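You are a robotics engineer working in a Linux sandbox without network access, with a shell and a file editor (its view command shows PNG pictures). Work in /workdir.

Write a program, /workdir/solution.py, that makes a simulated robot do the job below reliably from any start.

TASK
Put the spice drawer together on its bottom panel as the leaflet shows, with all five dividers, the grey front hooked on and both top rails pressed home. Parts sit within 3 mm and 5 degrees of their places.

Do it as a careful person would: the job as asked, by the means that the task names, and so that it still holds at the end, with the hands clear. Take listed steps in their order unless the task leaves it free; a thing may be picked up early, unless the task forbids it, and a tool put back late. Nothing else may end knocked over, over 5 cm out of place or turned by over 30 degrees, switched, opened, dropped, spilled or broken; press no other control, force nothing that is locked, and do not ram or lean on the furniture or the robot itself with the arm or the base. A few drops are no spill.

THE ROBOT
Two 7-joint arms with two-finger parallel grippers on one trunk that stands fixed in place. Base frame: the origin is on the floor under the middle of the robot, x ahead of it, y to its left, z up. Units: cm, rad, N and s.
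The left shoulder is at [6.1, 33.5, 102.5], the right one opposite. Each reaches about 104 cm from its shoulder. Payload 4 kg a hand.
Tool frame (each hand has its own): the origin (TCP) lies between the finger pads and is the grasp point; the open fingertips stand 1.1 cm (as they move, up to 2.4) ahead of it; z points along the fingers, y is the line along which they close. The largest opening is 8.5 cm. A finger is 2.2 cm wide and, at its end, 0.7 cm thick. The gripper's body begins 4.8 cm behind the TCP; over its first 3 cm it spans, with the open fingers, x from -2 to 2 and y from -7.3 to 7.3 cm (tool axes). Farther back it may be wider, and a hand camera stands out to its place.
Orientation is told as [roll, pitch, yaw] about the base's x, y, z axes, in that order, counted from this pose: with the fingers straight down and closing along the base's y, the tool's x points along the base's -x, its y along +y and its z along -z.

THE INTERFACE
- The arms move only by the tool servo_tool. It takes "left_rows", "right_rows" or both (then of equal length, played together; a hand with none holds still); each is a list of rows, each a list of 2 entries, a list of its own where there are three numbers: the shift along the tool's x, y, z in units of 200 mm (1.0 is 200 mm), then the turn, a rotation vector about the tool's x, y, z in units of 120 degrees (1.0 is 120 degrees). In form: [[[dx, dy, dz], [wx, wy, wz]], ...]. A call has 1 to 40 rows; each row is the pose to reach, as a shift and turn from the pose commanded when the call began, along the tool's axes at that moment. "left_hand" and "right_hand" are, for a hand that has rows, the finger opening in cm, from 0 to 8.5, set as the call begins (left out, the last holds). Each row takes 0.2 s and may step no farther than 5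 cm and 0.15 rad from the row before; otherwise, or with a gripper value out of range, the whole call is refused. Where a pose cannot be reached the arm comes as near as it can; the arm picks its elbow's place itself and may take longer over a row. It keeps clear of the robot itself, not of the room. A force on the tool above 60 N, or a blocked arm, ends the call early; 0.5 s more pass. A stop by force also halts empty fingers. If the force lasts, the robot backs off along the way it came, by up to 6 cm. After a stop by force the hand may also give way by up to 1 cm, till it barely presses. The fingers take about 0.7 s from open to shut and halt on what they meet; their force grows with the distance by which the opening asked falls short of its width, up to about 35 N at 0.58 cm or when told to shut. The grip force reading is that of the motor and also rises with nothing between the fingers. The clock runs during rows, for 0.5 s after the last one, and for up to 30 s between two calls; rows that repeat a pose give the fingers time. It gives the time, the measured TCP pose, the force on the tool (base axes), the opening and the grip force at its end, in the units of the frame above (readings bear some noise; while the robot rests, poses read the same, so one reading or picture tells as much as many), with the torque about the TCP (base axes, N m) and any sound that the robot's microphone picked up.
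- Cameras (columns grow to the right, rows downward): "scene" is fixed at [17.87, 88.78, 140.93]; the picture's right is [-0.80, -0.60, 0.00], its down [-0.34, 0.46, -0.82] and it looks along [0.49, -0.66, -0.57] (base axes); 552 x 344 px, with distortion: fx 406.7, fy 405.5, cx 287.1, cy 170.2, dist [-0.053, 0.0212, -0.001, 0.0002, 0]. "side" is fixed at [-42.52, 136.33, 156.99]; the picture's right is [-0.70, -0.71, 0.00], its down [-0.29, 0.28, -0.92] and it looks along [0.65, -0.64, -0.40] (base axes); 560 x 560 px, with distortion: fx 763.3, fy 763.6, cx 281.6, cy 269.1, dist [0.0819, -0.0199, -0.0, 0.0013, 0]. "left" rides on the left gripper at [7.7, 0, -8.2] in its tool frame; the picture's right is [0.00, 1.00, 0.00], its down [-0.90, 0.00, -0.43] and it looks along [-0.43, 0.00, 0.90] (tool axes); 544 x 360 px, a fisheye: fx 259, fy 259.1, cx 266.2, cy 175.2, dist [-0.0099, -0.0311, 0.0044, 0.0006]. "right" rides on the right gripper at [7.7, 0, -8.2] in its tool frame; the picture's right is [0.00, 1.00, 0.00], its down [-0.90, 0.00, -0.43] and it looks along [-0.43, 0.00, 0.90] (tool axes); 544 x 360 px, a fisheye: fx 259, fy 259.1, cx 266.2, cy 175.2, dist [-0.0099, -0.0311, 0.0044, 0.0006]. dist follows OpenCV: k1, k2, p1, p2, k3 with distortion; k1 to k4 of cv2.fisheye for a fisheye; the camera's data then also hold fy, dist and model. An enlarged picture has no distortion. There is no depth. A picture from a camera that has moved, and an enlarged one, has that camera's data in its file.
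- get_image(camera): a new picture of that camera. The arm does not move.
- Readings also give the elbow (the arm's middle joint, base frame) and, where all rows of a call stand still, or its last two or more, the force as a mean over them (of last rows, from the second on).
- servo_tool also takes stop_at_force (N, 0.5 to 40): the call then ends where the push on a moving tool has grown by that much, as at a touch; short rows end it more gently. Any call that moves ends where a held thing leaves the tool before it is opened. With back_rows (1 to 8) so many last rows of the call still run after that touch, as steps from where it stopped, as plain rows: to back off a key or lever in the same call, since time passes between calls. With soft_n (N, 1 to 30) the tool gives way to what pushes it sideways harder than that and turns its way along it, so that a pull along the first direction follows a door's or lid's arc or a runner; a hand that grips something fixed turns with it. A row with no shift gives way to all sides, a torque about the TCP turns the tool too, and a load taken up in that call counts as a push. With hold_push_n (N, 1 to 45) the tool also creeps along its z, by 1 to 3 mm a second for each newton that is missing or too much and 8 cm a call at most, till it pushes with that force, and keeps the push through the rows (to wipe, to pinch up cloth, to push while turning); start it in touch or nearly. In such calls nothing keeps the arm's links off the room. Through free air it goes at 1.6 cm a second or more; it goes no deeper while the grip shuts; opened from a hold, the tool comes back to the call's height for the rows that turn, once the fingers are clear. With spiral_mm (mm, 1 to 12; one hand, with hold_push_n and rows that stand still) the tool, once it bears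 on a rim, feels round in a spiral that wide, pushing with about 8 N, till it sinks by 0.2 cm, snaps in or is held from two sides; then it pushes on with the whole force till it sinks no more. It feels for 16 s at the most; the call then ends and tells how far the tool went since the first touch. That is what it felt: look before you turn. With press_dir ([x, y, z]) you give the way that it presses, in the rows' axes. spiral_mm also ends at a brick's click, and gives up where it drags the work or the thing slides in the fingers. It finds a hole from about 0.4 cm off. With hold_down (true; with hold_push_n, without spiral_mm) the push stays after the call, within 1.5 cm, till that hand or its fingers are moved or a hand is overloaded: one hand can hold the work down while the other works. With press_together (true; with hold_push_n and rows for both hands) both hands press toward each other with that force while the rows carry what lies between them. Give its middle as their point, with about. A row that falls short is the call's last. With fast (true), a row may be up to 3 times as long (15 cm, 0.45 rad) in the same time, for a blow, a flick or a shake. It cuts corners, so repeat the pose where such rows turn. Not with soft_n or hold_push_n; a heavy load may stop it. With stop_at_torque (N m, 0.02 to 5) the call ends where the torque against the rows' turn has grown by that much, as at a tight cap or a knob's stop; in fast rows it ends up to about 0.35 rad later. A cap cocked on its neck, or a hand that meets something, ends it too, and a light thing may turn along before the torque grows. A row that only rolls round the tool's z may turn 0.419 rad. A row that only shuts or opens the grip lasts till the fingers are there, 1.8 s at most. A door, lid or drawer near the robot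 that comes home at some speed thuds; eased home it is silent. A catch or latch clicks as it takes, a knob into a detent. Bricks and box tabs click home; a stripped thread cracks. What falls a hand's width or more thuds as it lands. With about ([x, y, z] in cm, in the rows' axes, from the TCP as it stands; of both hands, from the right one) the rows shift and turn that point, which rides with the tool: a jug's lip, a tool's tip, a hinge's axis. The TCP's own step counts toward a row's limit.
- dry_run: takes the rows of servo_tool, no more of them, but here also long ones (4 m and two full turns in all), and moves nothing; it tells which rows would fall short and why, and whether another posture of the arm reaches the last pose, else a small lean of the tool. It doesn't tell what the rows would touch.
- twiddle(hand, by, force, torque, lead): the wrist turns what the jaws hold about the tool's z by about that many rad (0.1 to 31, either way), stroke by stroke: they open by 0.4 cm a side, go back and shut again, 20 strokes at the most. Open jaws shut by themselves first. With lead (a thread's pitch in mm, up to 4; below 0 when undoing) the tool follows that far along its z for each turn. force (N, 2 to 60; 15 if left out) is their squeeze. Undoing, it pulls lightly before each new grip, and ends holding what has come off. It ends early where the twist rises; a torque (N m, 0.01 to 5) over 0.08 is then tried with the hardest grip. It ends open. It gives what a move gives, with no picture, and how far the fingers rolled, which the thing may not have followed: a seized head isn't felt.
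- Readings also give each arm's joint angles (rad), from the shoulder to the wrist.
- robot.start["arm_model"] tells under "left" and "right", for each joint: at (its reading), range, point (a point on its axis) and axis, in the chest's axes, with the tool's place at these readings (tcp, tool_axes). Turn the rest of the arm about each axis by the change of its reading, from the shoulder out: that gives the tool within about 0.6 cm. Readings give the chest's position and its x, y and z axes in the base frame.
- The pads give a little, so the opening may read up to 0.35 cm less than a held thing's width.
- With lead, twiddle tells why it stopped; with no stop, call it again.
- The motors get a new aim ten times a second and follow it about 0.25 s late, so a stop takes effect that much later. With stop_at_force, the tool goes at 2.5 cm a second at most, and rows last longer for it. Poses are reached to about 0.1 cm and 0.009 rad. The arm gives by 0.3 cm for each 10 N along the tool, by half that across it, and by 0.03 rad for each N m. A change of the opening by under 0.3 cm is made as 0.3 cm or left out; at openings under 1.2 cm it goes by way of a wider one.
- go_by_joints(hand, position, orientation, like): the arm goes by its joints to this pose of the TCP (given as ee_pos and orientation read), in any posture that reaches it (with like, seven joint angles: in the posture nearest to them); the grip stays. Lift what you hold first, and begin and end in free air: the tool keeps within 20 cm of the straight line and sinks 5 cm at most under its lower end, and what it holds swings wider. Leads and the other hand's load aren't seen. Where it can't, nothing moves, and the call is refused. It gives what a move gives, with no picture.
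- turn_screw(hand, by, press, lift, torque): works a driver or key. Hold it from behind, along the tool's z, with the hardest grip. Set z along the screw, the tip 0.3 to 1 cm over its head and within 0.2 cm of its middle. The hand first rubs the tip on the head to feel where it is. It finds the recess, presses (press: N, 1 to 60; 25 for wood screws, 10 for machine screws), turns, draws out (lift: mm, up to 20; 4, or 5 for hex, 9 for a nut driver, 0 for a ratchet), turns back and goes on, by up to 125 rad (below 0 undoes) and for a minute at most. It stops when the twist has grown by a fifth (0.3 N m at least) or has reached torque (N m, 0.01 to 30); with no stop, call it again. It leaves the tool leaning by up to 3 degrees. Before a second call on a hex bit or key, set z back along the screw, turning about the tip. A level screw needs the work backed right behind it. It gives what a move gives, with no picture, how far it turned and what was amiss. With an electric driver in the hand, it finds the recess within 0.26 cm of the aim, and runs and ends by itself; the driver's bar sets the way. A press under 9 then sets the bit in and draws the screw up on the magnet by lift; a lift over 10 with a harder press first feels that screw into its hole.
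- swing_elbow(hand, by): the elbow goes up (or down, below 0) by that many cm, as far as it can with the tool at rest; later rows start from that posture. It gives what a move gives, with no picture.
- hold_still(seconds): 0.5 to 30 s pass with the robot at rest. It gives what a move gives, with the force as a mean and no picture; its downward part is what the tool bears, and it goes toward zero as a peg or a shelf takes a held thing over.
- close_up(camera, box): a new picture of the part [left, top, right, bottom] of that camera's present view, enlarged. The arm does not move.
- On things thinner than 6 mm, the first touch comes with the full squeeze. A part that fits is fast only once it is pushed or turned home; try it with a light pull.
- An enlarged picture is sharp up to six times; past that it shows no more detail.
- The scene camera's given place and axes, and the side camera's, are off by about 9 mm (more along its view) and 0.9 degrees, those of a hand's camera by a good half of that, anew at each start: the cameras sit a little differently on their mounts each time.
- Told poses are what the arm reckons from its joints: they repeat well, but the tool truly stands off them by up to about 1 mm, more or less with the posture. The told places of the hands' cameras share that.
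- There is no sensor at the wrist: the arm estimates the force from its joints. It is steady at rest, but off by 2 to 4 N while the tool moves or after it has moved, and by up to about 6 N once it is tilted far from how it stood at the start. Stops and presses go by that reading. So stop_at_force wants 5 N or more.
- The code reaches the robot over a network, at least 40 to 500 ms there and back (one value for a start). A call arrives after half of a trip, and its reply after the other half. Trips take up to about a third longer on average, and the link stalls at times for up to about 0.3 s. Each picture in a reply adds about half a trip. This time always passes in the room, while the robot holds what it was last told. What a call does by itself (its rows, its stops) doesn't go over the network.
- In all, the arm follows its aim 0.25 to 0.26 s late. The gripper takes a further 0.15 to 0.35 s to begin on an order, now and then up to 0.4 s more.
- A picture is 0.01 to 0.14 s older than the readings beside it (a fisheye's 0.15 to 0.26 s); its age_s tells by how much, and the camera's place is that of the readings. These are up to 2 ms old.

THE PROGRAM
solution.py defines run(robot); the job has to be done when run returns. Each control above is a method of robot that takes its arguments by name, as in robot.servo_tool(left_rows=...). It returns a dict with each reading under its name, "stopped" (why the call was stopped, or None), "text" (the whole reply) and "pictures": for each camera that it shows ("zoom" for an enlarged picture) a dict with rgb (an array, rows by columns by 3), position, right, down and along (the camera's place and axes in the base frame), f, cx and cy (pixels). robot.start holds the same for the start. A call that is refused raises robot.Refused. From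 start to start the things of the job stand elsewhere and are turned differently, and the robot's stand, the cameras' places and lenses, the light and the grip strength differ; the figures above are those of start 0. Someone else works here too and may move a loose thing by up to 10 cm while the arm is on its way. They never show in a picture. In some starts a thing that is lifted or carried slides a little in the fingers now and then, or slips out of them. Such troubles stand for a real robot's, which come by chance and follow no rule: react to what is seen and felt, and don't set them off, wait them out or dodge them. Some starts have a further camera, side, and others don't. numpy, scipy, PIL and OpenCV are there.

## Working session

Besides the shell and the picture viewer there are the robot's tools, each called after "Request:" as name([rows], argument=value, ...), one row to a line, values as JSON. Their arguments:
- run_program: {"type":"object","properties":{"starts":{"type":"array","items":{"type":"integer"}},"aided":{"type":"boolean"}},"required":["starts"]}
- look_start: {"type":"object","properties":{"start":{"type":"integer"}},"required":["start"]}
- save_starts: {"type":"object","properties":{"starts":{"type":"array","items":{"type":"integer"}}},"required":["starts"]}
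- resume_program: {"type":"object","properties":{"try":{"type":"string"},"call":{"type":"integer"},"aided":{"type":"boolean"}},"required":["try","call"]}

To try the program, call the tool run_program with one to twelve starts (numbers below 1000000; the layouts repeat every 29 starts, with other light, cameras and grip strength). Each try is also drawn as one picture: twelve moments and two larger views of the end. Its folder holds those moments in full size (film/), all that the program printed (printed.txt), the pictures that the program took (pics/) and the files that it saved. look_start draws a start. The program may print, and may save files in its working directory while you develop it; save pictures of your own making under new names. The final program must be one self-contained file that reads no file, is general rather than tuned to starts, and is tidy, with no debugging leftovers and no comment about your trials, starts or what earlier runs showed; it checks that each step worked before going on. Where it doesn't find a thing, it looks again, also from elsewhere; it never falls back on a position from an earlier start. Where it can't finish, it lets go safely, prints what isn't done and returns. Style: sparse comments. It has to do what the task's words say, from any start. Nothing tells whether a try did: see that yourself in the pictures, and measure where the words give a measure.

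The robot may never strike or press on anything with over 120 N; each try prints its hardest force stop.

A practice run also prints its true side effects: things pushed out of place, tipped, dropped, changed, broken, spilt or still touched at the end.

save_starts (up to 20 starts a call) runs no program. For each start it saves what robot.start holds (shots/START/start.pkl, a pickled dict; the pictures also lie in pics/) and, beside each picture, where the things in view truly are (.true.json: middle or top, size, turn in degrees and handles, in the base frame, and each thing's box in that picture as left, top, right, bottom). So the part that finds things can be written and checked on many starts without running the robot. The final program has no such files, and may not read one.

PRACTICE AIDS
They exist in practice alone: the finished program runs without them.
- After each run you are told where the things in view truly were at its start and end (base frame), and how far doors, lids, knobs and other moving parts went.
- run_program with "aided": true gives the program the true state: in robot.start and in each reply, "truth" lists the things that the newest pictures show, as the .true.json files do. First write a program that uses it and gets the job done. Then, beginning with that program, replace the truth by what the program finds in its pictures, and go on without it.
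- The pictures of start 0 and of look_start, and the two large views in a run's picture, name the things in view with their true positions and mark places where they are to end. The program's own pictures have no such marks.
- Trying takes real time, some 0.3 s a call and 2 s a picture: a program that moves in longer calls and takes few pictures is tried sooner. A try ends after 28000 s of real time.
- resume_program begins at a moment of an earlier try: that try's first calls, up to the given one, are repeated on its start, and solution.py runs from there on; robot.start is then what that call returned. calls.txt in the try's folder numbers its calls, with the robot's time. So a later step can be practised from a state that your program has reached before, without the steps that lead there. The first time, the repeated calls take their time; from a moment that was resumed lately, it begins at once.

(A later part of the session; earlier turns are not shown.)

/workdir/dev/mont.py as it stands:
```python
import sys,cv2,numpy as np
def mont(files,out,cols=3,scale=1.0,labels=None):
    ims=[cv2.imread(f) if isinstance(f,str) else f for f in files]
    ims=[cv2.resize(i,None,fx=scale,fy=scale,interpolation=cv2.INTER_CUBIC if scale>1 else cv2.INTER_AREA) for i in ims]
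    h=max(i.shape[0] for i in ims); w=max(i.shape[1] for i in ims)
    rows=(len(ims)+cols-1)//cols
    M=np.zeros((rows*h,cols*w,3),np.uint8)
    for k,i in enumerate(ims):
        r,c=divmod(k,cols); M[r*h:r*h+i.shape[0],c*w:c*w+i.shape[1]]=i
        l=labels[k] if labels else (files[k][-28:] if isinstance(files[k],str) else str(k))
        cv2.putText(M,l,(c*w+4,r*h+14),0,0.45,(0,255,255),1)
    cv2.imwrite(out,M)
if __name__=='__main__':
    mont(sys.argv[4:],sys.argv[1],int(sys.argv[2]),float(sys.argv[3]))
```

```bash
cd /workdir; cat dev/x2.py; cat dev/x3.py; cat dev/build.sh dev/aid.py dev/data.py
```

```text
def hand_pose(p, heading, tilt):
    c, s = math.cos(tilt), math.sin(tilt)
    return flat(*p, heading) @ frame((0, 0, 0), np.array([[c, 0, s], [0, -1, 0], [s, 0, -c]]))

QUARTER = math.pi / 2
SEATS = {
    "side": [flat(0, s * SIDE_Y, PANEL_TOP, (1 + s) * QUARTER) for s in SIGNS],
    "end": [flat(s * END_X, 0, PANEL_TOP, s * QUARTER) for s in SIGNS],
    "dark": [flat(0, y, PANEL_TOP) for y in DARK_Y],
    "light": [flat(x, 0, PANEL_TOP, QUARTER) for x in LIGHT_X],
    "front": [flat(s * FRONT_X, 0, 0.25, s * QUARTER) for s in SIGNS],
    "rail": [flat(0, s * SIDE_Y, PANEL_TOP + WALL) for s in SIGNS],
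}
ENTRY = {"side": 1.2, "end": 5.6, "dark": 5.6, "light": 5.6, "front": 1.4, "rail": 0.8}
LOG = []

def note(name, view, **extra):
    LOG.append(dict(name=name, picture=view.picture, **extra))
    pickle.dump(LOG, open('log.pkl', 'wb'))

def show(name, view, bodies, scene=()):
    im = view.rgb[:, :, ::-1].astype(np.uint8).copy()
    for e in read_edges([view], bodies, scene, 0.25):
        m, w = e.match(0.05)
        for uv, n, ww in zip(e.uv, e.normal, w):
            t = np.array([n[1], -n[0]]) * 2
            cv2.line(im, tuple(int(v) for v in (uv - t) * 16), tuple(int(v) for v in (uv + t) * 16), (0, 255, 0) if ww > 0.2 else (0, 0, 255), 1, cv2.LINE_AA, 4)
    cv2.imwrite(f'{len(LOG):03d}_{name}.png', im)

def grasp_pose(kind, u, s, tilt):
    z = HEIGHT[kind] + (0.7 if kind == "front" else 0)
    if kind == "rail":
        z = 0.2 + fingertip(1.3) * math.cos(tilt) + 1.1 * math.sin(tilt)
    return hand_pose((u - s * 1.3 * math.sin(tilt), 0, z), (1 - s) * QUARTER, tilt)

def corners(body):
    s = body.shape
    return apply(body.T, list(itertools.product(*zip(s.lo, s.hi))))

class Job:
    def __init__(self, robot):
        self.robot = robot
        self.readings = dict(robot.start)
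        self.arms = [Arm(robot, h, self.readings) for h in HANDS]
        self.arms[0].other, self.arms[1].other = self.arms[::-1]
        bodies = [Body(SHAPES[k], [Node(T)], k) for k, T in true_parts(robot.start)]
        self.panel = next(b for b in bodies if b.kind == "panel")
        self.base = self.panel.chain[0]
        self.loose = [b for b in bodies if b is not self.panel]
        self.placed = []
        self.free = {k: list(v) for k, v in SEATS.items()}

    @property
    def scene(self):
        return [self.panel] + self.placed + self.loose

    def state(self, arm, text):
        print(f"  {text}: miss {twist(inv(arm.aim) @ arm.T) * [10,10,10,1000,1000,1000]} F {arm.read('ft_force')} M {arm.read('torque')} w {arm.opening} gf {arm.read('gripper_force')} t {self.readings['t']}",
              [l for l in self.readings['text'].splitlines() if 'sound' in l or 'hear' in l])

    def calibrate(self, arm):
        views = []
        c = self.panel.T[:3, 3]
        way = math.atan2(*(c - arm.kin.shoulder)[1::-1])
        for heading, tilt, h, back in ((0, 0.45, 17, 3), (1.2, 0.6, 13, 5), (-1.2, 0.6, 13, 5), (0, 0.8, 13, 10)):
            T = arm.drawn_in(flat(*c, way + heading) @ hand_pose((-back, 0, h), 0, tilt))
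            arm.travel([], [T])
            views.append(arm.look(sigma=(0.02, 0.02, 0.02, 0.0005, 0.0005, 0.0005)))
            note('cal', views[-1], hand=arm.hand)
        self.base.loosen((0.3, 0.3, 0.1, 0, 0, 0.02))
        fit(views, [self.panel], self.scene, widths=(0.8, 0.4, 0.2, 0.1, 0.05, 0.035))
        print('calibrated', arm.hand, twist(inv(arm.told_mount) @ arm.mount.T), self.panel.T[:3, 3], yaw_of(self.panel.T), [support([v], [self.panel], self.scene) for v in views])
        arm.mount.loosen((0,) * 6)

    def strain(self, arm, T):
        way = apply(T, arm.kin.wrist) - arm.kin.shoulder
        turn = abs(math.remainder(yaw_of(T) - math.atan2(way[1], way[0]), 2 * math.pi))
        stretch = np.linalg.norm(way)
        return math.inf if stretch > MAX_STRETCH else max(stretch - 64, 0) ** 2 / 30 + max(turn - 1.5, 0) ** 2

    def plan(self, kind):
        options = []
        flips = (0, 2) if kind in ("dark", "light", "rail") else (0,)
        for arm, part, (i, seat), flip, s, tilt, u in itertools.product(
                self.arms, [b for b in self.loose if b.kind == kind], enumerate(self.free[kind]), flips, SIGNS,
                (0.4, 0.55, 0.7), (-2.5, 0, 2.5)):
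            G = grasp_pose(kind, u, s, tilt)
            seat = seat @ flat(0, 0, 0, flip * QUARTER)
            poses = [part.T @ G, raised(part.T @ G, 5), self.panel.T @ seat @ G, raised(self.panel.T @ seat @ G, ENTRY[kind] + 1)]
            cost = sum(self.strain(arm, T) for T in poses) / 2 + 10 * (tilt - 0.55) ** 2 + 0.3 * abs(u) + (arm.hand == 'right') * 0.5
            if cost < math.inf:
                options.append((cost, arm, part, i, seat, G, poses, (s, tilt, u)))
        for cost, arm, part, i, seat, G, poses, info in sorted(options, key=lambda o: o[0]):
            if all(arm.kin.posture(T) is not None for T in poses):
                print('plan', kind, arm.hand, round(cost, 2), info, part.T[:3, 3], seat[:3, 3], [round(arm.kin.stretch(T), 1) for T in poses])
                return arm, part, i, seat, G
        raise Trouble('no plan')

    def park(self, arm):
        s = 1 if arm.hand == "left" else -1
        T = hand_pose((42, s * 42, 104), 0, 0.3)
        if np.linalg.norm(arm.T[:3, 3] - T[:3, 3]) > 3:
            arm.travel([], [T])

    def pick(self, arm, part, G):
        node = part.chain[0]
        self.park(arm.other)
        arm.travel([], [arm.drawn_in(raised(part.T @ G, 9), 71)], grip=THICK[part.kind] + 1.8)
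        view = arm.look()
        node.loosen((0.5, 0.5, 0, 0, 0, 0.03))
        fit([view], [part], self.scene)
        note('pre', view, hand=arm.hand); show('pre', view, [part], self.scene)
        print('  refined', twist(inv(node.prior) @ node.T), support([view], [part], self.scene))
        arm.go(raised(part.T @ G, 3.5))
        why = arm.move(part.T @ G, stop_at_force=8, pace=0.5)
        self.state(arm, f'down {why}')
        arm.grip(0)
        self.state(arm, 'shut')
        view = arm.look()
        node.loosen((0.2, 0.2, 0.03, 0.005, 0.003, 0.02))
        fit([view], [part], self.scene)
        note('grip', view, hand=arm.hand); show('grip', view, [part], self.scene)
        held = inv(view.chain[0].T) @ part.T
        print('  held', twist(G @ held), support([view], [part], self.scene))
        self.loose.remove(part)
        arm.go(raised(arm.aim, 2.5), pace=0.8)
        self.state(arm, 'lifted')
        return Node(held)

    def sight(self, arm, part, hold, seat, zoom, wide=False):
        views = [arm.look()]
        tool = views[0].chain[0]
        part.chain = [tool, hold]
        if zoom:
            s = np.sign((inv(part.T) @ arm.T)[0, 0])
            x = part.shape.hi[0]
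            views.append(arm.look(apply(part.T, [(s * a, y, z) for a in (x - 5, x + 1.5) for y in (-2, 2) for z in (-1, HEIGHT[part.kind])])))
            views[1].chain[0] = tool
        self.base.loosen((0.5, 0.5, 0.05, 0.001, 0.001, 0.03))
        hold.loosen((0.05, 0.05, 0.05, 0.001, 0.004, 0.004))
        for b in self.placed:
            b.chain[1].loosen((0.04, 0.04, 0, 0, 0, 0.003))
        bodies = [self.panel, part] + self.placed
        fit(views, bodies, self.scene, widths=(0.4, 0.2, 0.1, 0.05, 0.035) if wide else (0.1, 0.05, 0.035))
        for v in views:
            note('hover', v, hand=arm.hand); show('hover', v, bodies, self.scene)
        print('  sight base', twist(inv(self.base.prior) @ self.base.T), 'hold', twist(inv(hold.prior) @ hold.T), support(views, [part], bodies), support(views, [self.panel] + self.placed, [part]))
        for b in self.placed:
            print('     ', b.kind, twist(inv(b.seat) @ b.chain[1].T))

    def target(self, kind, seat):
        """The seat, shifted with the grooves or dowels that take the part."""
        hosts = {"side": None, "end": "side", "light": "side", "dark": "end", "rail": "side", "front": "end"}[kind]
        walls = [b for b in self.placed if b.kind == hosts]
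        if not walls:
            return self.panel.T @ seat
        tips = apply(seat, [(-11, 0, 0), (11, 0, 0)])
        moved = []
        for tip in tips:
            wall = min(walls, key=lambda b: abs(apply(inv(b.seat), tip)[1]))
            moved.append(apply(wall.chain[1].T @ inv(wall.seat), tip))
        d = moved[1] - moved[0]
        return self.panel.T @ flat(*np.mean(moved, 0)[:2], seat[2, 3], math.atan2(d[1], d[0]))

    def settle(self, arm, hold, goal):
        aim = goal @ inv(hold.T)
        rng = np.random.default_rng(len(LOG))
        for k in range(12):
            miss = twist(inv(goal) @ arm.T @ hold.T)
            if abs(miss[5]) < 0.0012 + 0.0001 * k and np.abs(miss[3:5]).max() < 0.006:
                break
            arm.play([raised(aim, 0.8) @ pose((0, 0, 0), rng.normal(0, 0.02, 3)), aim, aim])
        print('  yaw settled', k, miss * [10, 10, 10, 1000, 1000, 1000])
        for k in range(16):
            miss = twist(inv(goal) @ arm.T @ hold.T)
            if np.abs(miss[:2]).max() < 0.015 + 0.001 * k and abs(miss[2]) < 0.08:
                break
            aim = frame(goal[:3, 3] - (arm.T @ hold.T)[:3, 3] + arm.T[:3, 3], arm.aim[:3, :3])
            arm.play([pose(rng.normal(0, 0.3, 3) * [1, 1, 0] + [0, 0, rng.uniform(0.5, 1)]) @ aim, aim, aim])
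        print('  place settled', k, miss * [10, 10, 10, 1000, 1000, 1000])

    def place(self, arm, part, hold, seat):
        kind = part.kind
        over = raised(self.target(kind, seat), ENTRY[kind] + 2) @ inv(hold.T)
        z = 86 + hold.T[2, 3] * 0 + HEIGHT[kind]
        high = lambda T: arm.drawn_in(raised(T, z - T[2, 3]), 71)
        arm.travel([high(arm.aim)], [high(over), arm.drawn_in(over, 72)])
        self.state(arm, 'over')
        self.sight(arm, part, hold, seat, False, True)
        if kind == 'front':
            raise Trouble('front')
        for attempt in range(4):
            goal = raised(self.target(kind, seat), ENTRY[kind] + 0.3)
            arm.go(goal @ inv(hold.T), pace=1.5)
            self.sight(arm, part, hold, seat, True)
            goal = raised(self.target(kind, seat), ENTRY[kind] + 0.3)
            self.settle(arm, hold, goal)
            self.state(arm, 'hover')
            top = arm.aim
            blocked = False
            depth = 0
            for step in ([0.55, 0.25] + [0.3] * 2 if kind != 'rail' else [0.5, 0.2, 0.2]):
                depth += step
                why = arm.play([raised(top, -depth + step / 2), raised(top, -depth), raised(top, -depth), raised(top, -depth)])
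                miss = twist(inv(raised(goal, -depth)) @ arm.T @ hold.T)
                self.state(arm, f'probe {depth:.2f} {why} {miss * [10, 10, 10, 1000, 1000, 1000]}')
                if miss[2] > 0.2:
                    blocked = True
                    break
            if not blocked or kind == 'rail':
                break
            arm.go(raised(top, 0.5))
        bottom = raised(top, -ENTRY[kind] - 0.45)
        why = arm.move(bottom, pace=0.3, stop_at_force=8)
        miss = twist(inv(self.target(kind, seat)) @ arm.T @ hold.T)
        self.state(arm, f'seat {why} {miss * [10, 10, 10, 1000, 1000, 1000]}')
        why = arm.play([arm.aim] * 8, hold_push_n=15)
        miss = twist(inv(self.target(kind, seat)) @ arm.T @ hold.T)
        self.state(arm, f'pushed {why} {miss * [10, 10, 10, 1000, 1000, 1000]}')
        arm.play([arm.T] * 2)
        arm.grip(THICK[kind] + 1.4)
        arm.go(raised(arm.aim, 3.5), arm.drawn_in(raised(arm.aim, 9), 71), pace=2)
        part.seat = seat
        part.chain = [self.base, Node(inv(self.panel.T) @ self.target(kind, seat))]
        self.placed.append(part)
        r = self.robot.get_image(camera=arm.hand)
        print('  truth', [(t['name'], t['centre'], t['yaw'], t['tilt'], t['foot_top_z']) for t in r['truth'] if t['name'] in KIND and np.hypot(*(np.array(t['centre'][:2]) - self.panel.T[:2, 3])) < 15])


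def run(robot):
    job = Job(robot)
    job.park(job.arms[1])
    job.calibrate(job.arms[0])
    done = [job.arms[0]]
    for kind in ["side"] * 2 + ["end"] * 2 + ["dark"] * 2 + ["light"] * 3:
        arm, part, i, seat, G = job.plan(kind)
        if arm not in done:
            job.park(arm.other)
            job.calibrate(arm)
            done.append(arm)
        hold = job.pick(arm, part, G)
        job.place(arm, part, hold, seat)
        job.free[kind].pop(i)

def hand_pose(p, heading, tilt):
    c, s = math.cos(tilt), math.sin(tilt)
    return flat(*p, heading) @ frame((0, 0, 0), np.array([[c, 0, s], [0, -1, 0], [s, 0, -c]]))

QUARTER = math.pi / 2
SEATS = {
    "side": [flat(0, s * SIDE_Y, PANEL_TOP, (1 + s) * QUARTER) for s in SIGNS],
    "end": [flat(s * END_X, 0, PANEL_TOP, s * QUARTER) for s in SIGNS],
    "dark": [flat(0, y, PANEL_TOP) for y in DARK_Y],
    "light": [flat(x, 0, PANEL_TOP, QUARTER) for x in LIGHT_X],
    "front": [flat(s * FRONT_X, 0, 0.25, s * QUARTER) for s in SIGNS],
    "rail": [flat(0, s * SIDE_Y, PANEL_TOP + WALL) for s in SIGNS],
}
ENTRY = {"side": 1.2, "end": 5.6, "dark": 5.6, "light": 5.6, "front": 1.4, "rail": 0.8}
LOG = []

def note(name, view, **extra):
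    LOG.append(dict(name=name, picture=view.picture, **extra))
    pickle.dump(LOG, open('log.pkl', 'wb'))

def show(name, view, bodies, scene=()):
    im = view.rgb[:, :, ::-1].astype(np.uint8).copy()
    for e in read_edges([view], bodies, scene, 0.25):
        m, w = e.match(0.05)
        for uv, n, ww in zip(e.uv, e.normal, w):
            t = np.array([n[1], -n[0]]) * 2
            cv2.line(im, tuple(int(v) for v in (uv - t) * 16), tuple(int(v) for v in (uv + t) * 16), (0, 255, 0) if ww > 0.2 else (0, 0, 255), 1, cv2.LINE_AA, 4)
    cv2.imwrite(f'{len(LOG):03d}_{name}.png', im)

def grasp_pose(kind, u, s, tilt):
    z = HEIGHT[kind] + (0.7 if kind == "front" else 0)
    if kind == "rail":
        z = 0.2 + fingertip(1.3) * math.cos(tilt) + 1.1 * math.sin(tilt)
    return hand_pose((u - s * 1.3 * math.sin(tilt), 0, z), (1 - s) * QUARTER, tilt)

def corners(body):
    s = body.shape
    return apply(body.T, list(itertools.product(*zip(s.lo, s.hi))))

class Job:
    def __init__(self, robot):
        self.robot = robot
        self.readings = dict(robot.start)
        self.arms = [Arm(robot, h, self.readings) for h in HANDS]
        self.arms[0].other, self.arms[1].other = self.arms[::-1]
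        bodies = [Body(SHAPES[k], [Node(T)], k) for k, T in true_parts(robot.start)]
        self.panel = next(b for b in bodies if b.kind == "panel")
        self.base = self.panel.chain[0]
        self.loose = [b for b in bodies if b is not self.panel]
        self.placed = []
        self.free = {k: list(v) for k, v in SEATS.items()}

    @property
    def scene(self):
        return [self.panel] + self.placed + self.loose

    def state(self, arm, text):
        print(f"  {text}: miss {twist(inv(arm.aim) @ arm.T) * [10,10,10,1000,1000,1000]} F {arm.read('ft_force')} M {arm.read('torque')} w {arm.opening} gf {arm.read('gripper_force')} t {self.readings['t']}",
              [l for l in self.readings['text'].splitlines() if 'sound' in l or 'hear' in l])
< truncated lines 305-314 >
...rm.hand)
        self.base.loosen((0.3, 0.3, 0.1, 0, 0, 0.02))
        fit(views, [self.panel] + self.placed, self.scene, widths=(0.8, 0.4, 0.2, 0.1, 0.05, 0.035))
        print('calibrated', arm.hand, twist(inv(arm.told_mount) @ arm.mount.T), self.panel.T[:3, 3], yaw_of(self.panel.T), [support([v], [self.panel], self.scene) for v in views])
        arm.mount.loosen((0,) * 6)

    def strain(self, arm, T):
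        way = apply(T, arm.kin.wrist) - arm.kin.shoulder
        turn = abs(math.remainder(yaw_of(T) - math.atan2(way[1], way[0]), 2 * math.pi))
        stretch = np.linalg.norm(way)
        return math.inf if stretch > MAX_STRETCH else max(stretch - 64, 0) ** 2 / 30 + max(turn - 1.5, 0) ** 2

    def plan(self, kind):
        options = []
        flips = (0, 2) if kind in ("dark", "light", "rail") else (0,)
        for arm, part, (i, seat), flip, s, tilt, u in itertools.product(
                self.arms, [b for b in self.loose if b.kind == kind], enumerate(self.free[kind]), flips, SIGNS,
                (0.4, 0.55, 0.7), (-2.5, 0, 2.5)):
            G = grasp_pose(kind, u, s, tilt)
            seat = seat @ flat(0, 0, 0, flip * QUARTER)
            poses = [part.T @ G, raised(part.T @ G, 5), self.panel.T @ seat @ G, raised(self.panel.T @ seat @ G, ENTRY[kind] + 1)]
            cost = sum(self.strain(arm, T) for T in poses) / 2 + 10 * (tilt - 0.55) ** 2 + 0.3 * abs(u) + (arm.hand == 'right') * 0.5
            if cost < math.inf:
                options.append((cost, arm, part, i, seat, G, poses, (s, tilt, u)))
        for cost, arm, part, i, seat, G, poses, info in sorted(options, key=lambda o: o[0]):
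            if all(arm.kin.posture(T) is not None for T in poses):
                print('plan', kind, arm.hand, round(cost, 2), info, part.T[:3, 3], seat[:3, 3], [round(arm.kin.stretch(T), 1) for T in poses])
                return arm, part, i, seat, G
        raise Trouble('no plan')

    def park(self, arm):
        s = 1 if arm.hand == "left" else -1
        T = hand_pose((42, s * 42, 104), 0, 0.3)
        if np.linalg.norm(arm.T[:3, 3] - T[:3, 3]) > 3:
            arm.travel([], [T])

    def pick(self, arm, part, G):
        node = part.chain[0]
        self.park(arm.other)
        arm.travel([], [arm.drawn_in(raised(part.T @ G, 9), 71)], grip=THICK[part.kind] + 1.8)
        view = arm.look()
        node.loosen((0.5, 0.5, 0, 0, 0, 0.03))
        fit([view], [part], self.scene)
        note('pre', view, hand=arm.hand); show('pre', view, [part], self.scene)
        print('  refined', twist(inv(node.prior) @ node.T), support([view], [part], self.scene))
        arm.go(raised(part.T @ G, 3.5))
        why = arm.move(part.T @ G, stop_at_force=8, pace=0.5)
        self.state(arm, f'down {why}')
        arm.grip(0)
        self.state(arm, 'shut')
        view = arm.look()
        node.loosen((0.2, 0.2, 0.03, 0.005, 0.003, 0.02))
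        fit([view], [part], self.scene)
        note('grip', view, hand=arm.hand); show('grip', view, [part], self.scene)
        held = inv(view.chain[0].T) @ part.T
        print('  held', twist(G @ held), support([view], [part], self.scene))
        self.loose.remove(part)
        arm.go(raised(arm.aim, 2.5), pace=0.8)
        self.state(arm, 'lifted')
        return Node(held)

    def sight(self, arm, part, hold, seat, zoom, wide=False):
        views = [arm.look()]
        tool = views[0].chain[0]
        part.chain = [tool, hold]
        if zoom:
            s = np.sign((inv(part.T) @ arm.T)[0, 0])
            x = part.shape.hi[0]
            views.append(arm.look(apply(part.T, [(s * a, y, z) for a in (x - 5, x + 1.5) for y in (-2, 2) for z in (-1, HEIGHT[part.kind])])))
            views[1].chain[0] = tool
        self.base.loosen((0.5, 0.5, 0.05, 0.001, 0.001, 0.03))
        hold.loosen((0.05, 0.05, 0.05, 0.001, 0.004, 0.004))
        for b in self.placed:
            b.chain[1].loosen((0.04, 0.04, 0, 0, 0, 0.003))
        bodies = [self.panel, part] + self.placed
        fit(views, bodies, self.scene, widths=(0.4, 0.2, 0.1, 0.05, 0.035) if wide else (0.1, 0.05, 0.035))
        for v in views:
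            note('hover', v, hand=arm.hand); show('hover', v, bodies, self.scene)
        print('  sight base', twist(inv(self.base.prior) @ self.base.T), 'hold', twist(inv(hold.prior) @ hold.T), support(views, [part], bodies), support(views, [self.panel] + self.placed, [part]))
        for b in self.placed:
            print('     ', b.kind, twist(inv(b.seat) @ b.chain[1].T))

    def target(self, kind, seat):
        """The seat, shifted with the grooves or dowels that take the part."""
        hosts = {"side": None, "end": "side", "light": "side", "dark": "end", "rail": "side", "front": "end"}[kind]
        walls = [b for b in self.placed if b.kind == hosts]
        if not walls:
            return self.panel.T @ seat
        if kind in ('front', 'rail'):
            wall = min(walls, key=lambda b: np.linalg.norm(b.seat[:2, 3] - seat[:2, 3]))
            return wall.T @ inv(wall.seat) @ seat
        tips = apply(seat, [(-11, 0, 0), (11, 0, 0)])
        moved = []
        for tip in tips:
            wall = min(walls, key=lambda b: abs(apply(inv(b.seat), tip)[1]))
            moved.append(apply(wall.chain[1].T @ inv(wall.seat), tip))
        d = moved[1] - moved[0]
        return self.panel.T @ flat(*np.mean(moved, 0)[:2], seat[2, 3], math.atan2(d[1], d[0]))

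    def settle(self, arm, hold, goal):
        aim = goal @ inv(hold.T)
        rng = np.random.default_rng(len(LOG))
        for k in range(12):
            miss = twist(inv(goal) @ arm.T @ hold.T)
            if abs(miss[5]) < 0.0012 + 0.0001 * k and np.abs(miss[3:5]).max() < 0.006:
                break
            arm.play([raised(aim, 0.8) @ pose((0, 0, 0), rng.normal(0, 0.02, 3)), aim, aim])
        print('  yaw settled', k, miss * [10, 10, 10, 1000, 1000, 1000])
        for k in range(16):
            miss = twist(inv(goal) @ arm.T @ hold.T)
            if np.abs(miss[:2]).max() < 0.015 + 0.001 * k and abs(miss[2]) < 0.08:
                break
            aim = frame(goal[:3, 3] - (arm.T @ hold.T)[:3, 3] + arm.T[:3, 3], arm.aim[:3, :3])
            arm.play([pose(rng.normal(0, 0.3, 3) * [1, 1, 0] + [0, 0, rng.uniform(0.5, 1)]) @ aim, aim, aim])
        print('  place settled', k, miss * [10, 10, 10, 1000, 1000, 1000])

    def place(self, arm, part, hold, seat):
        kind = part.kind
        over = raised(self.target(kind, seat), ENTRY[kind] + 2) @ inv(hold.T)
        if kind == 'front':
            over = raised(self.target(kind, seat), 7.6) @ pose((0, -0.6, 0)) @ inv(hold.T)
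        z = 86 + hold.T[2, 3] * 0 + HEIGHT[kind]
        high = lambda T: arm.drawn_in(raised(T, z - T[2, 3]), 71)
        arm.travel([high(arm.aim)], [high(over), arm.drawn_in(over, 72)])
        self.state(arm, 'over')
        self.sight(arm, part, hold, seat, False, True)
        if kind == 'front':
            out = lambda dz, d: raised(self.target(kind, seat), dz) @ pose((0, -d, 0)) @ inv(hold.T)
            arm.go(out(ENTRY[kind] + 0.5, 0.4), pace=1.5)
            self.sight(arm, part, hold, seat, False)
            self.zoom(part)
        for attempt in range(4):
            goal = raised(self.target(kind, seat), ENTRY[kind] + 0.3)
            arm.go(goal @ inv(hold.T), pace=1.5)
            self.sight(arm, part, hold, seat, True)
            goal = raised(self.target(kind, seat), ENTRY[kind] + 0.3)
            self.settle(arm, hold, goal)
            self.state(arm, 'hover')
            top = arm.aim
            blocked = False
            depth = 0
            for step in ([0.55, 0.25] + [0.3] * 2 if kind != 'rail' else [0.5, 0.2, 0.2]):
                depth += step
                why = arm.play([raised(top, -depth + step / 2), raised(top, -depth), raised(top, -depth), raised(top, -depth)])
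                miss = twist(inv(raised(goal, -depth)) @ arm.T @ hold.T)
                self.state(arm, f'probe {depth:.2f} {why} {miss * [10, 10, 10, 1000, 1000, 1000]}')
                if miss[2] > 0.2:
                    blocked = True
                    break
            if not blocked or kind == 'rail':
                break
            arm.go(raised(top, 0.5))
        bottom = raised(top, -ENTRY[kind] - 0.45)
        why = arm.move(bottom, pace=0.3, stop_at_force=8)
        miss = twist(inv(self.target(kind, seat)) @ arm.T @ hold.T)
        self.state(arm, f'seat {why} {miss * [10, 10, 10, 1000, 1000, 1000]}')
        why = arm.play([arm.aim] * 8, hold_push_n=10, press_dir=(-arm.aim[2, :3]).tolist())
        miss = twist(inv(self.target(kind, seat)) @ arm.T @ hold.T)
        self.state(arm, f'pushed {why} {miss * [10, 10, 10, 1000, 1000, 1000]}')
        arm.play([arm.T] * 2)
        arm.grip(THICK[kind] + 1.4)
        arm.go(raised(arm.aim, 3.5), arm.drawn_in(raised(arm.aim, 9), 71), pace=2)
        part.seat = seat
        part.chain = [self.base, Node(inv(self.panel.T) @ self.target(kind, seat))]
        self.placed.append(part)
        r = self.robot.get_image(camera=arm.hand)
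        print('  truth', [(t['name'], t['centre'], t['yaw'], t['tilt'], t['foot_top_z']) for t in r['truth'] if t['name'] in KIND and np.hypot(*(np.array(t['centre'][:2]) - self.panel.T[:2, 3])) < 15])



    def zoom(self, part):
        for cam in ('scene', 'side'):
            v = View(self.robot.start['pictures'][cam], [Node(camera_pose(self.robot.start['pictures'][cam]))])
            uv = v.project(corners(part))
            box = [int(a) for a in (*np.maximum(uv.min(0) - 10, 0), *np.minimum(uv.max(0) + 10, v.size))]
            p = self.robot.close_up(camera=cam, box=box)['pictures']['zoom']
            LOG.append(dict(name=cam, picture=p))
            cv2.imwrite(f'{len(LOG):03d}_{cam}.png', p['rgb'][:, :, ::-1])

    def press(self, arm, part):
        for x in (-PEG_X, PEG_X):
            p = apply(part.T, (x, 0, 1.27))
            T = hand_pose(p + [0, 0, 2.38], yaw_of(arm.T), 0)
            print('press stretch', arm.kin.stretch(T))
            arm.go(raised(T, 3), grip=0)
            arm.go(raised(T, 1))
            for force in (10, 20, 30, 45):
                why = arm.play([arm.aim] * 10, hold_push_n=force)
                self.state(arm, f'press {force} {why} {arm.T[:3, 3] - T[:3, 3]}')
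                print([l for l in self.readings['text'].splitlines() if not l.startswith(('left_', 'right_', 'chest', 'left j', 't:'))])
            arm.go(raised(T, 3))
            r = self.robot.get_image(camera='scene')
            print([(t['name'], t['centre'], t['yaw'], t['tilt'], t['foot_top_z']) for t in r['truth'] if 'rail' in t['name']])


class Proxy:
    def __init__(self, robot, start):
        self.robot, self.start = robot, start
    def __getattr__(self, name):
        return getattr(self.robot, name)


def run(robot):
    now = robot.start
    print(list(now))
    start = pickle.load(open('/workdir/shots/1/start.pkl', 'rb'))
    start['truth'] = robot.get_image(camera='scene')['truth']
    print([t['name'] for t in start['truth']])
    job = Job(Proxy(robot, start))
    job.readings.update(robot.hold_still(seconds=0.5))
    for arm in job.arms:
        arm.aim = arm.T
    job.loose = [b for b in job.loose if b.kind in ('front', 'rail')]
    for kind in ('side', 'end', 'dark', 'light'):
        for seat in SEATS[kind]:
            b = Body(SHAPES[kind], [job.base, Node(seat)], kind)
            b.seat = seat
            job.placed.append(b)
    job.base.T = flat(64.5, 19.5, 74, -0.172)
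    job.arms[0].mount.T = job.arms[0].told_mount @ pose([-0.247, 0.289, -0.392], [0.007, 0, 0.004])
    job.arms[0].mount.loosen((0,) * 6)
    done = [job.arms[0]]
    for kind in ["front", "rail", "rail"]:
        arm, part, i, seat, G = job.plan(kind)
        if arm not in done:
            job.park(arm.other)
            job.calibrate(arm)
            done.append(arm)
        hold = job.pick(arm, part, G)
        job.place(arm, part, hold, seat)
        job.zoom(part)
        if kind == 'rail':
            job.press(arm, part)
        job.free[kind].pop(i)
#!/bin/bash
# usage: build.sh extra files...
cd /workdir
cat src/[a-z]_*.py "$@" > solution.py
python3 -c "import ast;ast.parse(open('solution.py').read())" && wc -l solution.py


import pickle
np.set_printoptions(precision=3, suppress=True, linewidth=200)
KIND={'drawer bottom':'panel','drawer side':'side','drawer end':'end','dark divider':'dark','light divider':'light','walnut top rail':'rail','grey shaker front':'front'}
def true_pose(t):
    k=KIND[t['name']]; yaw=math.radians(t['yaw'])+(math.pi/2 if k!='front' else -math.pi/2)
    T=flat(t['centre'][0],t['centre'][1],t['foot_top_z'][0],yaw)
    if k in ('side','end'): T=T@flat(0,0,0,math.pi)
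    if k=='front': T=T@flat(0,-0.2,0)
    return k,T
def true_parts(reply):
    tr=reply.get('truth') or []
    if isinstance(tr,dict): tr=tr.get('things',[])
    return [true_pose(t) for t in tr if t['name'] in KIND]
import pickle,glob,json,sys,os,time
for f in sorted(glob.glob('/workdir/src/[a-e]_*.py')): exec(open(f).read())
exec(open('/workdir/dev/aid.py').read())
sys.path.insert(0,'/workdir/dev')
from mont import mont
def load(f,calibrate=True):
    d=pickle.load(open(f,'rb'))
    seen=[];bodies=[]
    for t in d['truth']:
        if t['name'] in KIND:
            k,T=true_pose(t)
            if any(k==b.kind and np.linalg.norm(T[:3,3]-b.T[:3,3])<0.5 for b in bodies): continue
            bodies.append(Body(SHAPES[k],[Node(T,(0.05,0.05,0,0,0,0.01))],k))
    mounts={};views={}
    for e in d['log']:
        m=mounts.setdefault(e['hand'],Node(e['told'],(0.5,0.5,0.5,0.01,0.01,0.01)))
        tool=Node(camera_pose(e['picture'])@inv(e['told']))
        views[e['name']]=View(e['picture'],[tool,m],[Body(gripper_shape(8.5),[tool])])
    if calibrate:
        c=f.replace('log.pkl','cal.pkl')
        if os.path.exists(c):
            ms,Ts=pickle.load(open(c,'rb'))
            for h in ms: mounts[h].T=ms[h]
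            for b,T in zip(bodies,Ts): b.chain[0].T=T
        else:
            big=[b for b in bodies if b.kind in('panel',)]
            fit(list(views.values()),big,bodies,widths=(0.8,0.4,0.2))
            fit(list(views.values()),bodies,widths=(0.2,0.1,0.05))
            pickle.dump(({h:m.T for h,m in mounts.items()},[b.T for b in bodies]),open(c,'wb'))
        for m in mounts.values(): m.loosen((0,)*6)
    return d,bodies,views
FILES=sorted(glob.glob('/workdir/runs/01[34]_*/log.pkl'))
def overlay(view,bodies,scene=(),up=1,width=0.05):
    im=cv2.resize(view.rgb[:,:,::-1].astype(np.uint8),None,fx=up,fy=up,interpolation=cv2.INTER_CUBIC)
    for e in read_edges([view],bodies,scene,0.25):
        m,w=e.match(width)
        for uv,n,ww in zip(e.uv,e.normal,w):
            t=np.array([n[1],-n[0]])*2.0/up
            a=((uv-t+0.5)*up-0.5)*16; b=((uv+t+0.5)*up-0.5)*16
            cv2.line(im,tuple(map(int,a)),tuple(map(int,b)),(0,255,0) if ww>0.2 else (0,0,255),1,cv2.LINE_AA,4)
    return im
```

```bash
cd /workdir; cat dev/x4.py dev/t7.py dev/summ.py dev/mont.py dev/t8.py; ls runs view | head -120; python3 dev/summ.py | head -70; cat shots/0/pics/000_scene.true.json | head -80
```

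```text
def hand_pose(p, heading, tilt):
    c, s = math.cos(tilt), math.sin(tilt)
    return flat(*p, heading) @ frame((0, 0, 0), np.array([[c, 0, s], [0, -1, 0], [s, 0, -c]]))

def run(robot):
    readings=dict(robot.start)
    L,R=Arm(robot,'left',readings),Arm(robot,'right',readings); L.other,R.other=R,L
    log=[]
    truth={}
    def snap(arm,name):
        r=robot.get_image(camera=arm.hand)
        for t in r['truth']: truth[(t['name'],tuple(t['centre']))]=t
        log.append(dict(name=name,hand=arm.hand,picture=r['pictures'][arm.hand],told=arm.told_mount))
    for t in robot.start['truth']: truth[(t['name'],tuple(t['centre']))]=t
    R.travel([raised(R.aim,104-R.aim[2,3])],[hand_pose((60,-28,100),0,0.55)]); snap(R,'r0')
    L.travel([raised(L.aim,104-L.aim[2,3])],[hand_pose((60,45,100),0,0.55)]); snap(L,'l1')
    R.travel([],[hand_pose((60,-5,100),0,0.55)]); snap(R,'r1')
    R.travel([],[hand_pose((45,-35,104),0,0.55)])
    L.travel([],[hand_pose((70,66,102),0,0.6)]); snap(L,'l2')
    L.travel([],[hand_pose((60,20,100),0,0.55)]); snap(L,'l0')
    pickle.dump(dict(log=log,truth=list(truth.values()),start=robot.start),open('log.pkl','wb'))
exec(open('/workdir/dev/data.py').read())
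FL={'panel':74,'side':74.8,'end':74.8,'dark':74.8,'light':74.8,'rail':74,'front':74}
N={'panel':1,'side':2,'end':2,'dark':2,'light':3,'rail':2,'front':1}
VW={'panel':['l0'],'side':['l1'],'end':['l1'],'dark':['r1'],'light':['r1'],'rail':['r0','r1'],'front':['l2','l1']}
kinds=sys.argv[1].split(',') if len(sys.argv)>1 else list(FL)
for f in FILES:
    d,bodies,views=load(f)
    line=f[18:25]
    for k in kinds:
        t=time.time()
        found=standing([views[n] for n in VW[k]],k,FL[k],[],N[k]+3)
        s=''
        for sc,b in found[:N[k]+2]:
            ok=False
            for tb in bodies:
                if tb.kind==k:
                    e=twist(inv(tb.T)@b.T)
                    a=abs(e[5]) if k in('side','end','front') else abs(math.remainder(e[5],math.pi))
                    ok|=np.linalg.norm(e[:2])<0.5 and a<0.03
            s+=f" {sc:.2f}{'+' if ok else '-'}"
        line+=f" | {k}{s} ({time.time()-t:.1f})"
    print(line,flush=True)
import json,glob,pickle
for s in range(29):
    things={}
    for f in sorted(glob.glob(f'shots/{s}/pics/*.true.json')):
        for t in json.load(open(f))['things']:
            things[(t['name'],tuple(t['centre']))]=t
    d=pickle.load(open(f'shots/{s}/start.pkl','rb'))
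    print('==',s,list(d['pictures']),d['left_ee_pos'],d['right_ee_pos'],d['chest position'], d['left_orientation'],d['right_orientation'])
    if s<6:
      for t in sorted(things.values(),key=lambda t:-t['centre'][1]):
        print('   ',t['name'],t['centre'],t['size'],t['yaw'],t['foot_top_z'])
    else:
      print('   ',' | '.join(f"{t['name'].split()[-2][:5]}{t['name'].split()[-1][:4]} {t['centre'][0]:.0f},{t['centre'][1]:.0f} {t['yaw']:.0f}" for t in sorted(things.values(),key=lambda t:-t['centre'][1]) if 'divider'!=t['name'].split()[-1] and t['name'] not in('drawer side','drawer end')), [ (t['size'],t['foot_top_z']) for t in things.values() if t['name']=='drawer bottom'])
import sys,cv2,numpy as np
def mont(files,out,cols=3,scale=1.0,labels=None):
    ims=[cv2.imread(f) if isinstance(f,str) else f for f in files]
    ims=[cv2.resize(i,None,fx=scale,fy=scale,interpolation=cv2.INTER_CUBIC if scale>1 else cv2.INTER_AREA) for i in ims]
    h=max(i.shape[0] for i in ims); w=max(i.shape[1] for i in ims)
    rows=(len(ims)+cols-1)//cols
    M=np.zeros((rows*h,cols*w,3),np.uint8)
    for k,i in enumerate(ims):
        r,c=divmod(k,cols); M[r*h:r*h+i.shape[0],c*w:c*w+i.shape[1]]=i
        l=labels[k] if labels else (files[k][-28:] if isinstance(files[k],str) else str(k))
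        cv2.putText(M,l,(c*w+4,r*h+14),0,0.45,(0,255,255),1)
    cv2.imwrite(out,M)
if __name__=='__main__':
    mont(sys.argv[4:],sys.argv[1],int(sys.argv[2]),float(sys.argv[3]))
exec(open('/workdir/dev/data.py').read())
ims=[]
for f in FILES:
    d,bodies,views=load(f)
    P=[b for b in bodies if b.kind=='panel'][0]
    v=views['l0']
    xs=np.arange(30,90,0.2); ys=np.arange(-25,35,0.2)+P.T[1,3]-5
    G=np.dstack([*np.meshgrid(xs[::-1],ys[::-1],indexing='ij'),np.full((len(xs),len(ys)),74)])
    im=v.sample(v.rgb,v.project(G))[:,:,::-1].astype(np.uint8).copy()
    for x in (40,50,60): cv2.line(im,(0,int((90-x)/0.2)),(10,int((90-x)/0.2)),(0,0,255),1)
    cv2.putText(im,f"{f[18:25]} x={P.T[0,3]:.0f}",(5,15),0,0.5,(0,0,255),1)
    ims.append(im)
a=np.vstack([np.hstack(ims[i:i+6]+[ims[0]*0]*(6-len(ims[i:i+6]))) for i in (0,6,12)])
b=[cv2.resize(cv2.imread('runs/012_start1/'+n),(450,450)) for n in('005_scene.png','013_scene.png','020_scene.png','008_hover.png')]
cv2.imwrite('view/m.png',np.vstack([a,np.hstack(b)]))
runs:
003_start0
004_start0
005_start0
006_start0
007_start0
008_start1
009_start1
010_start0
011_start1
012_start1
013_start29
013_start32
013_start38
013_start47
014_start30
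014_start31
014_start33
014_start35
014_start37
014_start40
014_start42
014_start50
014_start52
014_start53
014_start55
014_start56

view:
m.png
m2.png
== 0 ['scene', 'right', 'left', 'side'] [53.25, 10.86, 98.96] [47.45, -26.39, 102.37] [-0.01, -0.0, 102.48] [0.0, 0.0, 0.0] [0.0, 0.0, 0.002]
    grey shaker front [74.2, 61.1, 78.4] [6.5, 25.7, 8.8] -100.0 [74.0, 82.8]
    drawer side [74.6, 47.0, 78.0] [1.3, 25.0, 6.4] -93.0 [74.8, 81.2]
    drawer end [74.4, 42.7, 77.6] [1.2, 22.1, 5.6] 87.0 [74.8, 80.4]
    board rack [74.3, 40.5, 75.1] [16.7, 18.9, 2.2] -93.0 [74.0, 76.2]
    drawer side [74.3, 38.3, 78.0] [1.3, 25.0, 6.4] 87.0 [74.8, 81.2]
    drawer end [74.1, 34.0, 77.6] [1.2, 22.1, 5.6] -93.0 [74.8, 80.4]
    drawer bottom [71.1, 12.6, 75.2] [24.0, 25.0, 2.4] -91.0 [74.0, 76.4]
    light divider [73.5, -4.6, 77.3] [0.6, 22.1, 5.0] -89.0 [74.8, 79.8]
    dark divider [73.5, -8.3, 77.3] [0.6, 21.3, 5.0] -89.0 [74.8, 79.8]
    light divider [73.5, -12.0, 77.3] [0.6, 22.1, 5.0] -89.0 [74.8, 79.8]
    divider rack [73.5, -12.0, 75.1] [18.4, 18.9, 2.2] -89.0 [74.0, 76.2]
    dark divider [73.6, -15.7, 77.3] [0.6, 21.3, 5.0] -89.0 [74.8, 79.8]
    light divider [73.6, -19.4, 77.3] [0.6, 22.1, 5.0] -89.0 [74.8, 79.8]
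    walnut top rail [77.9, -24.5, 74.6] [1.3, 25.0, 1.3] -92.0 [74.0, 75.3]
    walnut top rail [78.9, -29.7, 74.6] [1.3, 25.0, 1.3] -92.0 [74.0, 75.3]
== 1 ['scene', 'right', 'left', 'side'] [52.56, 13.95, 102.37] [48.91, -23.73, 99.04] [0.0, 0.02, 102.48] [-0.002, 0.0, 0.002] [0.0, -0.002, 0.0]
    grey shaker front [63.3, 63.8, 78.4] [6.5, 25.7, 8.8] 93.0 [74.0, 82.8]
    drawer side [61.6, 53.1, 78.0] [1.3, 25.0, 6.4] -87.0 [74.8, 81.2]
    drawer end [61.8, 48.8, 77.6] [1.2, 22.1, 5.6] 93.0 [74.8, 80.4]
    board rack [61.9, 46.6, 75.1] [16.7, 18.9, 2.2] -87.0 [74.0, 76.2]
    drawer side [62.0, 44.4, 78.0] [1.3, 25.0, 6.4] 93.0 [74.8, 81.2]
    drawer end [62.2, 40.1, 77.6] [1.2, 22.1, 5.6] -87.0 [74.8, 80.4]
    drawer bottom [64.2, 19.6, 75.2] [24.0, 25.0, 2.4] -100.0 [74.0, 76.4]
    light divider [64.2, 1.1, 77.3] [0.6, 22.1, 5.0] -89.0 [74.8, 79.8]
    dark divider [64.3, -2.6, 77.3] [0.6, 21.3, 5.0] -89.0 [74.8, 79.8]
    light divider [64.4, -6.3, 77.3] [0.6, 22.1, 5.0] -89.0 [74.8, 79.8]
    divider rack [64.4, -6.3, 75.1] [18.4, 18.9, 2.2] -89.0 [74.0, 76.2]
    dark divider [64.5, -10.0, 77.3] [0.6, 21.3, 5.0] -89.0 [74.8, 79.8]
    light divider [64.6, -13.7, 77.3] [0.6, 22.1, 5.0] -89.0 [74.8, 79.8]
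    walnut top rail [60.5, -18.9, 74.6] [1.3, 25.0, 1.3] -88.0 [74.0, 75.3]
    walnut top rail [62.4, -28.2, 74.6] [1.3, 25.0, 1.3] -116.0 [74.0, 75.3]
    maple clamping caul [65.2, -63.3, 90.4] [16.0, 5.0, 1.9] 89.0 [89.4, 91.3]
== 2 ['scene', 'right', 'left', 'side'] [44.36, 11.76, 107.3] [48.9, -34.86, 101.73] [-0.01, 0.01, 102.47] [0.0, 0.0, -0.002] [0.0, -0.002, 0.0]
    grey shaker front [65.1, 50.8, 78.4] [6.5, 25.7, 8.8] -82.0 [74.0, 82.8]
    drawer side [64.4, 41.5, 78.0] [1.3, 25.0, 6.4] -94.0 [74.8, 81.2]
    drawer end [64.2, 37.2, 77.6] [1.2, 22.1, 5.6] 86.0 [74.8, 80.4]
    board rack [64.0, 35.0, 75.1] [16.7, 18.9, 2.2] -94.0 [74.0, 76.2]
    drawer side [63.9, 32.8, 78.0] [1.3, 25.0, 6.4] 86.0 [74.8, 81.2]
    drawer end [63.6, 28.5, 77.6] [1.2, 22.1, 5.6] -94.0 [74.8, 80.4]
    drawer bottom [65.0, 9.3, 75.2] [24.0, 25.0, 2.4] -84.0 [74.0, 76.4]
    light divider [58.0, -8.2, 77.3] [0.6, 22.1, 5.0] -93.0 [74.8, 79.8]
    dark divider [57.8, -11.9, 77.3] [0.6, 21.3, 5.0] -93.0 [74.8, 79.8]
    light divider [57.6, -15.6, 77.3] [0.6, 22.1, 5.0] -93.0 [74.8, 79.8]
    divider rack [57.6, -15.6, 75.1] [18.4, 18.9, 2.2] -93.0 [74.0, 76.2]
    dark divider [57.5, -19.3, 77.3] [0.6, 21.3, 5.0] -93.0 [74.8, 79.8]
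    light divider [57.3, -23.0, 77.3] [0.6, 22.1, 5.0] -93.0 [74.8, 79.8]
    walnut top rail [66.2, -28.3, 74.6] [1.3, 25.0, 1.3] -88.0 [74.0, 75.3]
    walnut top rail [67.2, -34.4, 74.6] [1.3, 25.0, 1.3] 93.0 [74.0, 75.3]
    maple clamping caul [65.2, -73.3, 90.4] [16.0, 5.0, 1.9] 89.0 [89.4, 91.3]
== 3 ['scene', 'right', 'left', 'side'] [50.25, 20.65, 104.27] [50.12, -21.05, 98.7] [0.0, -0.01, 102.48] [0.0, 0.0, -0.002] [0.002, -0.002, -0.002]
    grey shaker front [82.2, 74.0, 78.4] [6.5, 25.7, 8.8] -73.0 [74.0, 82.8]
    drawer side [71.2, 59.5, 78.0] [1.3, 25.0, 6.4] -87.0 [74.8, 81.2]
    drawer end [71.4, 55.1, 77.6] [1.2, 22.1, 5.6] 93.0 [74.8, 80.4]
    drawer side [71.6, 50.8, 78.0] [1.3, 25.0, 6.4] 93.0 [74.8, 81.2]
    drawer end [71.8, 46.4, 77.6] [1.2, 22.1, 5.6] -87.0 [74.8, 80.4]
    drawer bottom [66.7, 29.0, 75.2] [24.0, 25.0, 2.4] 176.0 [74.0, 76.4]
    light divider [72.1, 7.9, 77.3] [0.6, 22.1, 5.0] -94.0 [74.8, 79.8]
    dark divider [71.8, 4.2, 77.3] [0.6, 21.3, 5.0] -94.0 [74.8, 79.8]
    light divider [71.5, 0.5, 77.3] [0.6, 22.1, 5.0] -94.0 [74.8, 79.8]
    divider rack [71.5, 0.5, 75.1] [18.4, 18.9, 2.2] -94.0 [74.0, 76.2]
    dark divider [71.2, -3.2, 77.3] [0.6, 21.3, 5.0] -94.0 [74.8, 79.8]
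    light divider [70.9, -6.9, 77.3] [0.6, 22.1, 5.0] -94.0 [74.8, 79.8]
    walnut top rail [77.6, -14.4, 74.6] [1.3, 25.0, 1.3] -94.0 [74.0, 75.3]
    walnut top rail [73.5, -19.9, 74.6] [1.3, 25.0, 1.3] -85.0 [74.0, 75.3]
    maple clamping caul [70.2, -58.3, 90.4] [16.0, 5.0, 1.9] 89.0 [89.4, 91.3]
== 4 ['scene', 'right', 'left', 'side'] [44.65, 11.0, 107.86] [48.26, -25.01, 107.35] [0.02, -0.01, 102.48] [0.0, 0.0, 0.0] [0.0, -0.001, -0.002]
    grey shaker front [67.3, 65.3, 78.4] [6.5, 25.7, 8.8] -71.0 [74.0, 82.8]
    drawer side [62.3, 47.9, 78.0] [1.3, 25.0, 6.4] -107.0 [74.8, 81.2]
    drawer end [61.0, 43.7, 77.6] [1.2, 22.1, 5.6] 73.0 [74.8, 80.4]
{"time_s": 0.0, "things": [{"name": "drawer bottom", "centre": [71.1, 12.6, 75.2], "size": [24.0, 25.0, 2.4], "yaw": -91.0, "tilt": 0, "foot_top_z": [74.0, 76.4], "box": [235, 144, 358, 219]}, {"name": "drawer side", "centre": [74.6, 47.0, 78.0], "size": [1.3, 25.0, 6.4], "yaw": -93.0, "tilt": 0, "foot_top_z": [74.8, 81.2], "box": [158, 200, 238, 269]}, {"name": "drawer end", "centre": [74.4, 42.7, 77.6], "size": [1.2, 22.1, 5.6], "yaw": 87.0, "tilt": 0, "foot_top_z": [74.8, 80.4], "box": [176, 194, 248, 255]}, {"name": "dark divider", "centre": [73.5, -8.3, 77.3], "size": [0.6, 21.3, 5.0], "yaw": -89.0, "tilt": 0, "foot_top_z": [74.8, 79.8], "box": [301, 120, 361, 154]}, {"name": "drawer side", "centre": [74.3, 38.3, 78.0], "size": [1.3, 25.0, 6.4], "yaw": 87.0, "tilt": 0, "foot_top_z": [74.8, 81.2], "box": [187, 183, 266, 246]}, {"name": "drawer end", "centre": [74.1, 34.0, 77.6], "size": [1.2, 22.1, 5.6], "yaw": -93.0, "tilt": 0, "foot_top_z": [74.8, 80.4], "box": [204, 177, 273, 234]}, {"name": "dark divider", "centre": [73.6, -15.7, 77.3], "size": [0.6, 21.3, 5.0], "yaw": -89.0, "tilt": 0, "foot_top_z": [74.8,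 79.8], "box": [313, 111, 372, 144]}, {"name": "light divider", "centre": [73.5, -4.6, 77.3], "size": [0.6, 22.1, 5.0], "yaw": -89.0, "tilt": 0, "foot_top_z": [74.8, 79.8], "box": [293, 124, 356, 160]}, {"name": "light divider", "centre": [73.5, -12.0, 77.3], "size": [0.6, 22.1, 5.0], "yaw": -89.0, "tilt": 0, "foot_top_z": [74.8, 79.8], "box": [306, 115, 368, 149]}, {"name": "light divider", "centre": [73.6, -19.4, 77.3], "size": [0.6, 22.1, 5.0], "yaw": -89.0, "tilt": 0, "foot_top_z": [74.8, 79.8], "box": [318, 107, 378, 139]}, {"name": "grey shaker front", "centre": [74.2, 61.1, 78.4], "size": [6.5, 25.7, 8.8], "yaw": -100.0, "tilt": 0, "foot_top_z": [74.0, 82.8], "box": [108, 221, 186, 326]}, {"name": "walnut top rail", "centre": [77.9, -24.5, 74.6], "size": [1.3, 25.0, 1.3], "yaw": -92.0, "tilt": 0, "foot_top_z": [74.0, 75.3]}, {"name": "walnut top rail", "centre": [78.9, -29.7, 74.6], "size": [1.3, 25.0, 1.3], "yaw": -92.0, "tilt": 0, "foot_top_z": [74.0, 75.3], "box": [317, 102, 379, 126]}, {"name": "divider rack", "centre": [73.5, -12.0, 75.1], "size": [18.4, 18.9, 2.2], "yaw": -89.0, "tilt": 0, "foot_top_z": [74.0, 76.2], "box": [295, 120, 372, 162]}, {"name": "board rack", "centre": [74.3, 40.5, 75.1], "size": [16.7, 18.9, 2.2], "yaw": -93.0, "tilt": 0, "foot_top_z": [74.0, 76.2], "box": [165, 212, 267, 269]}]}
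```

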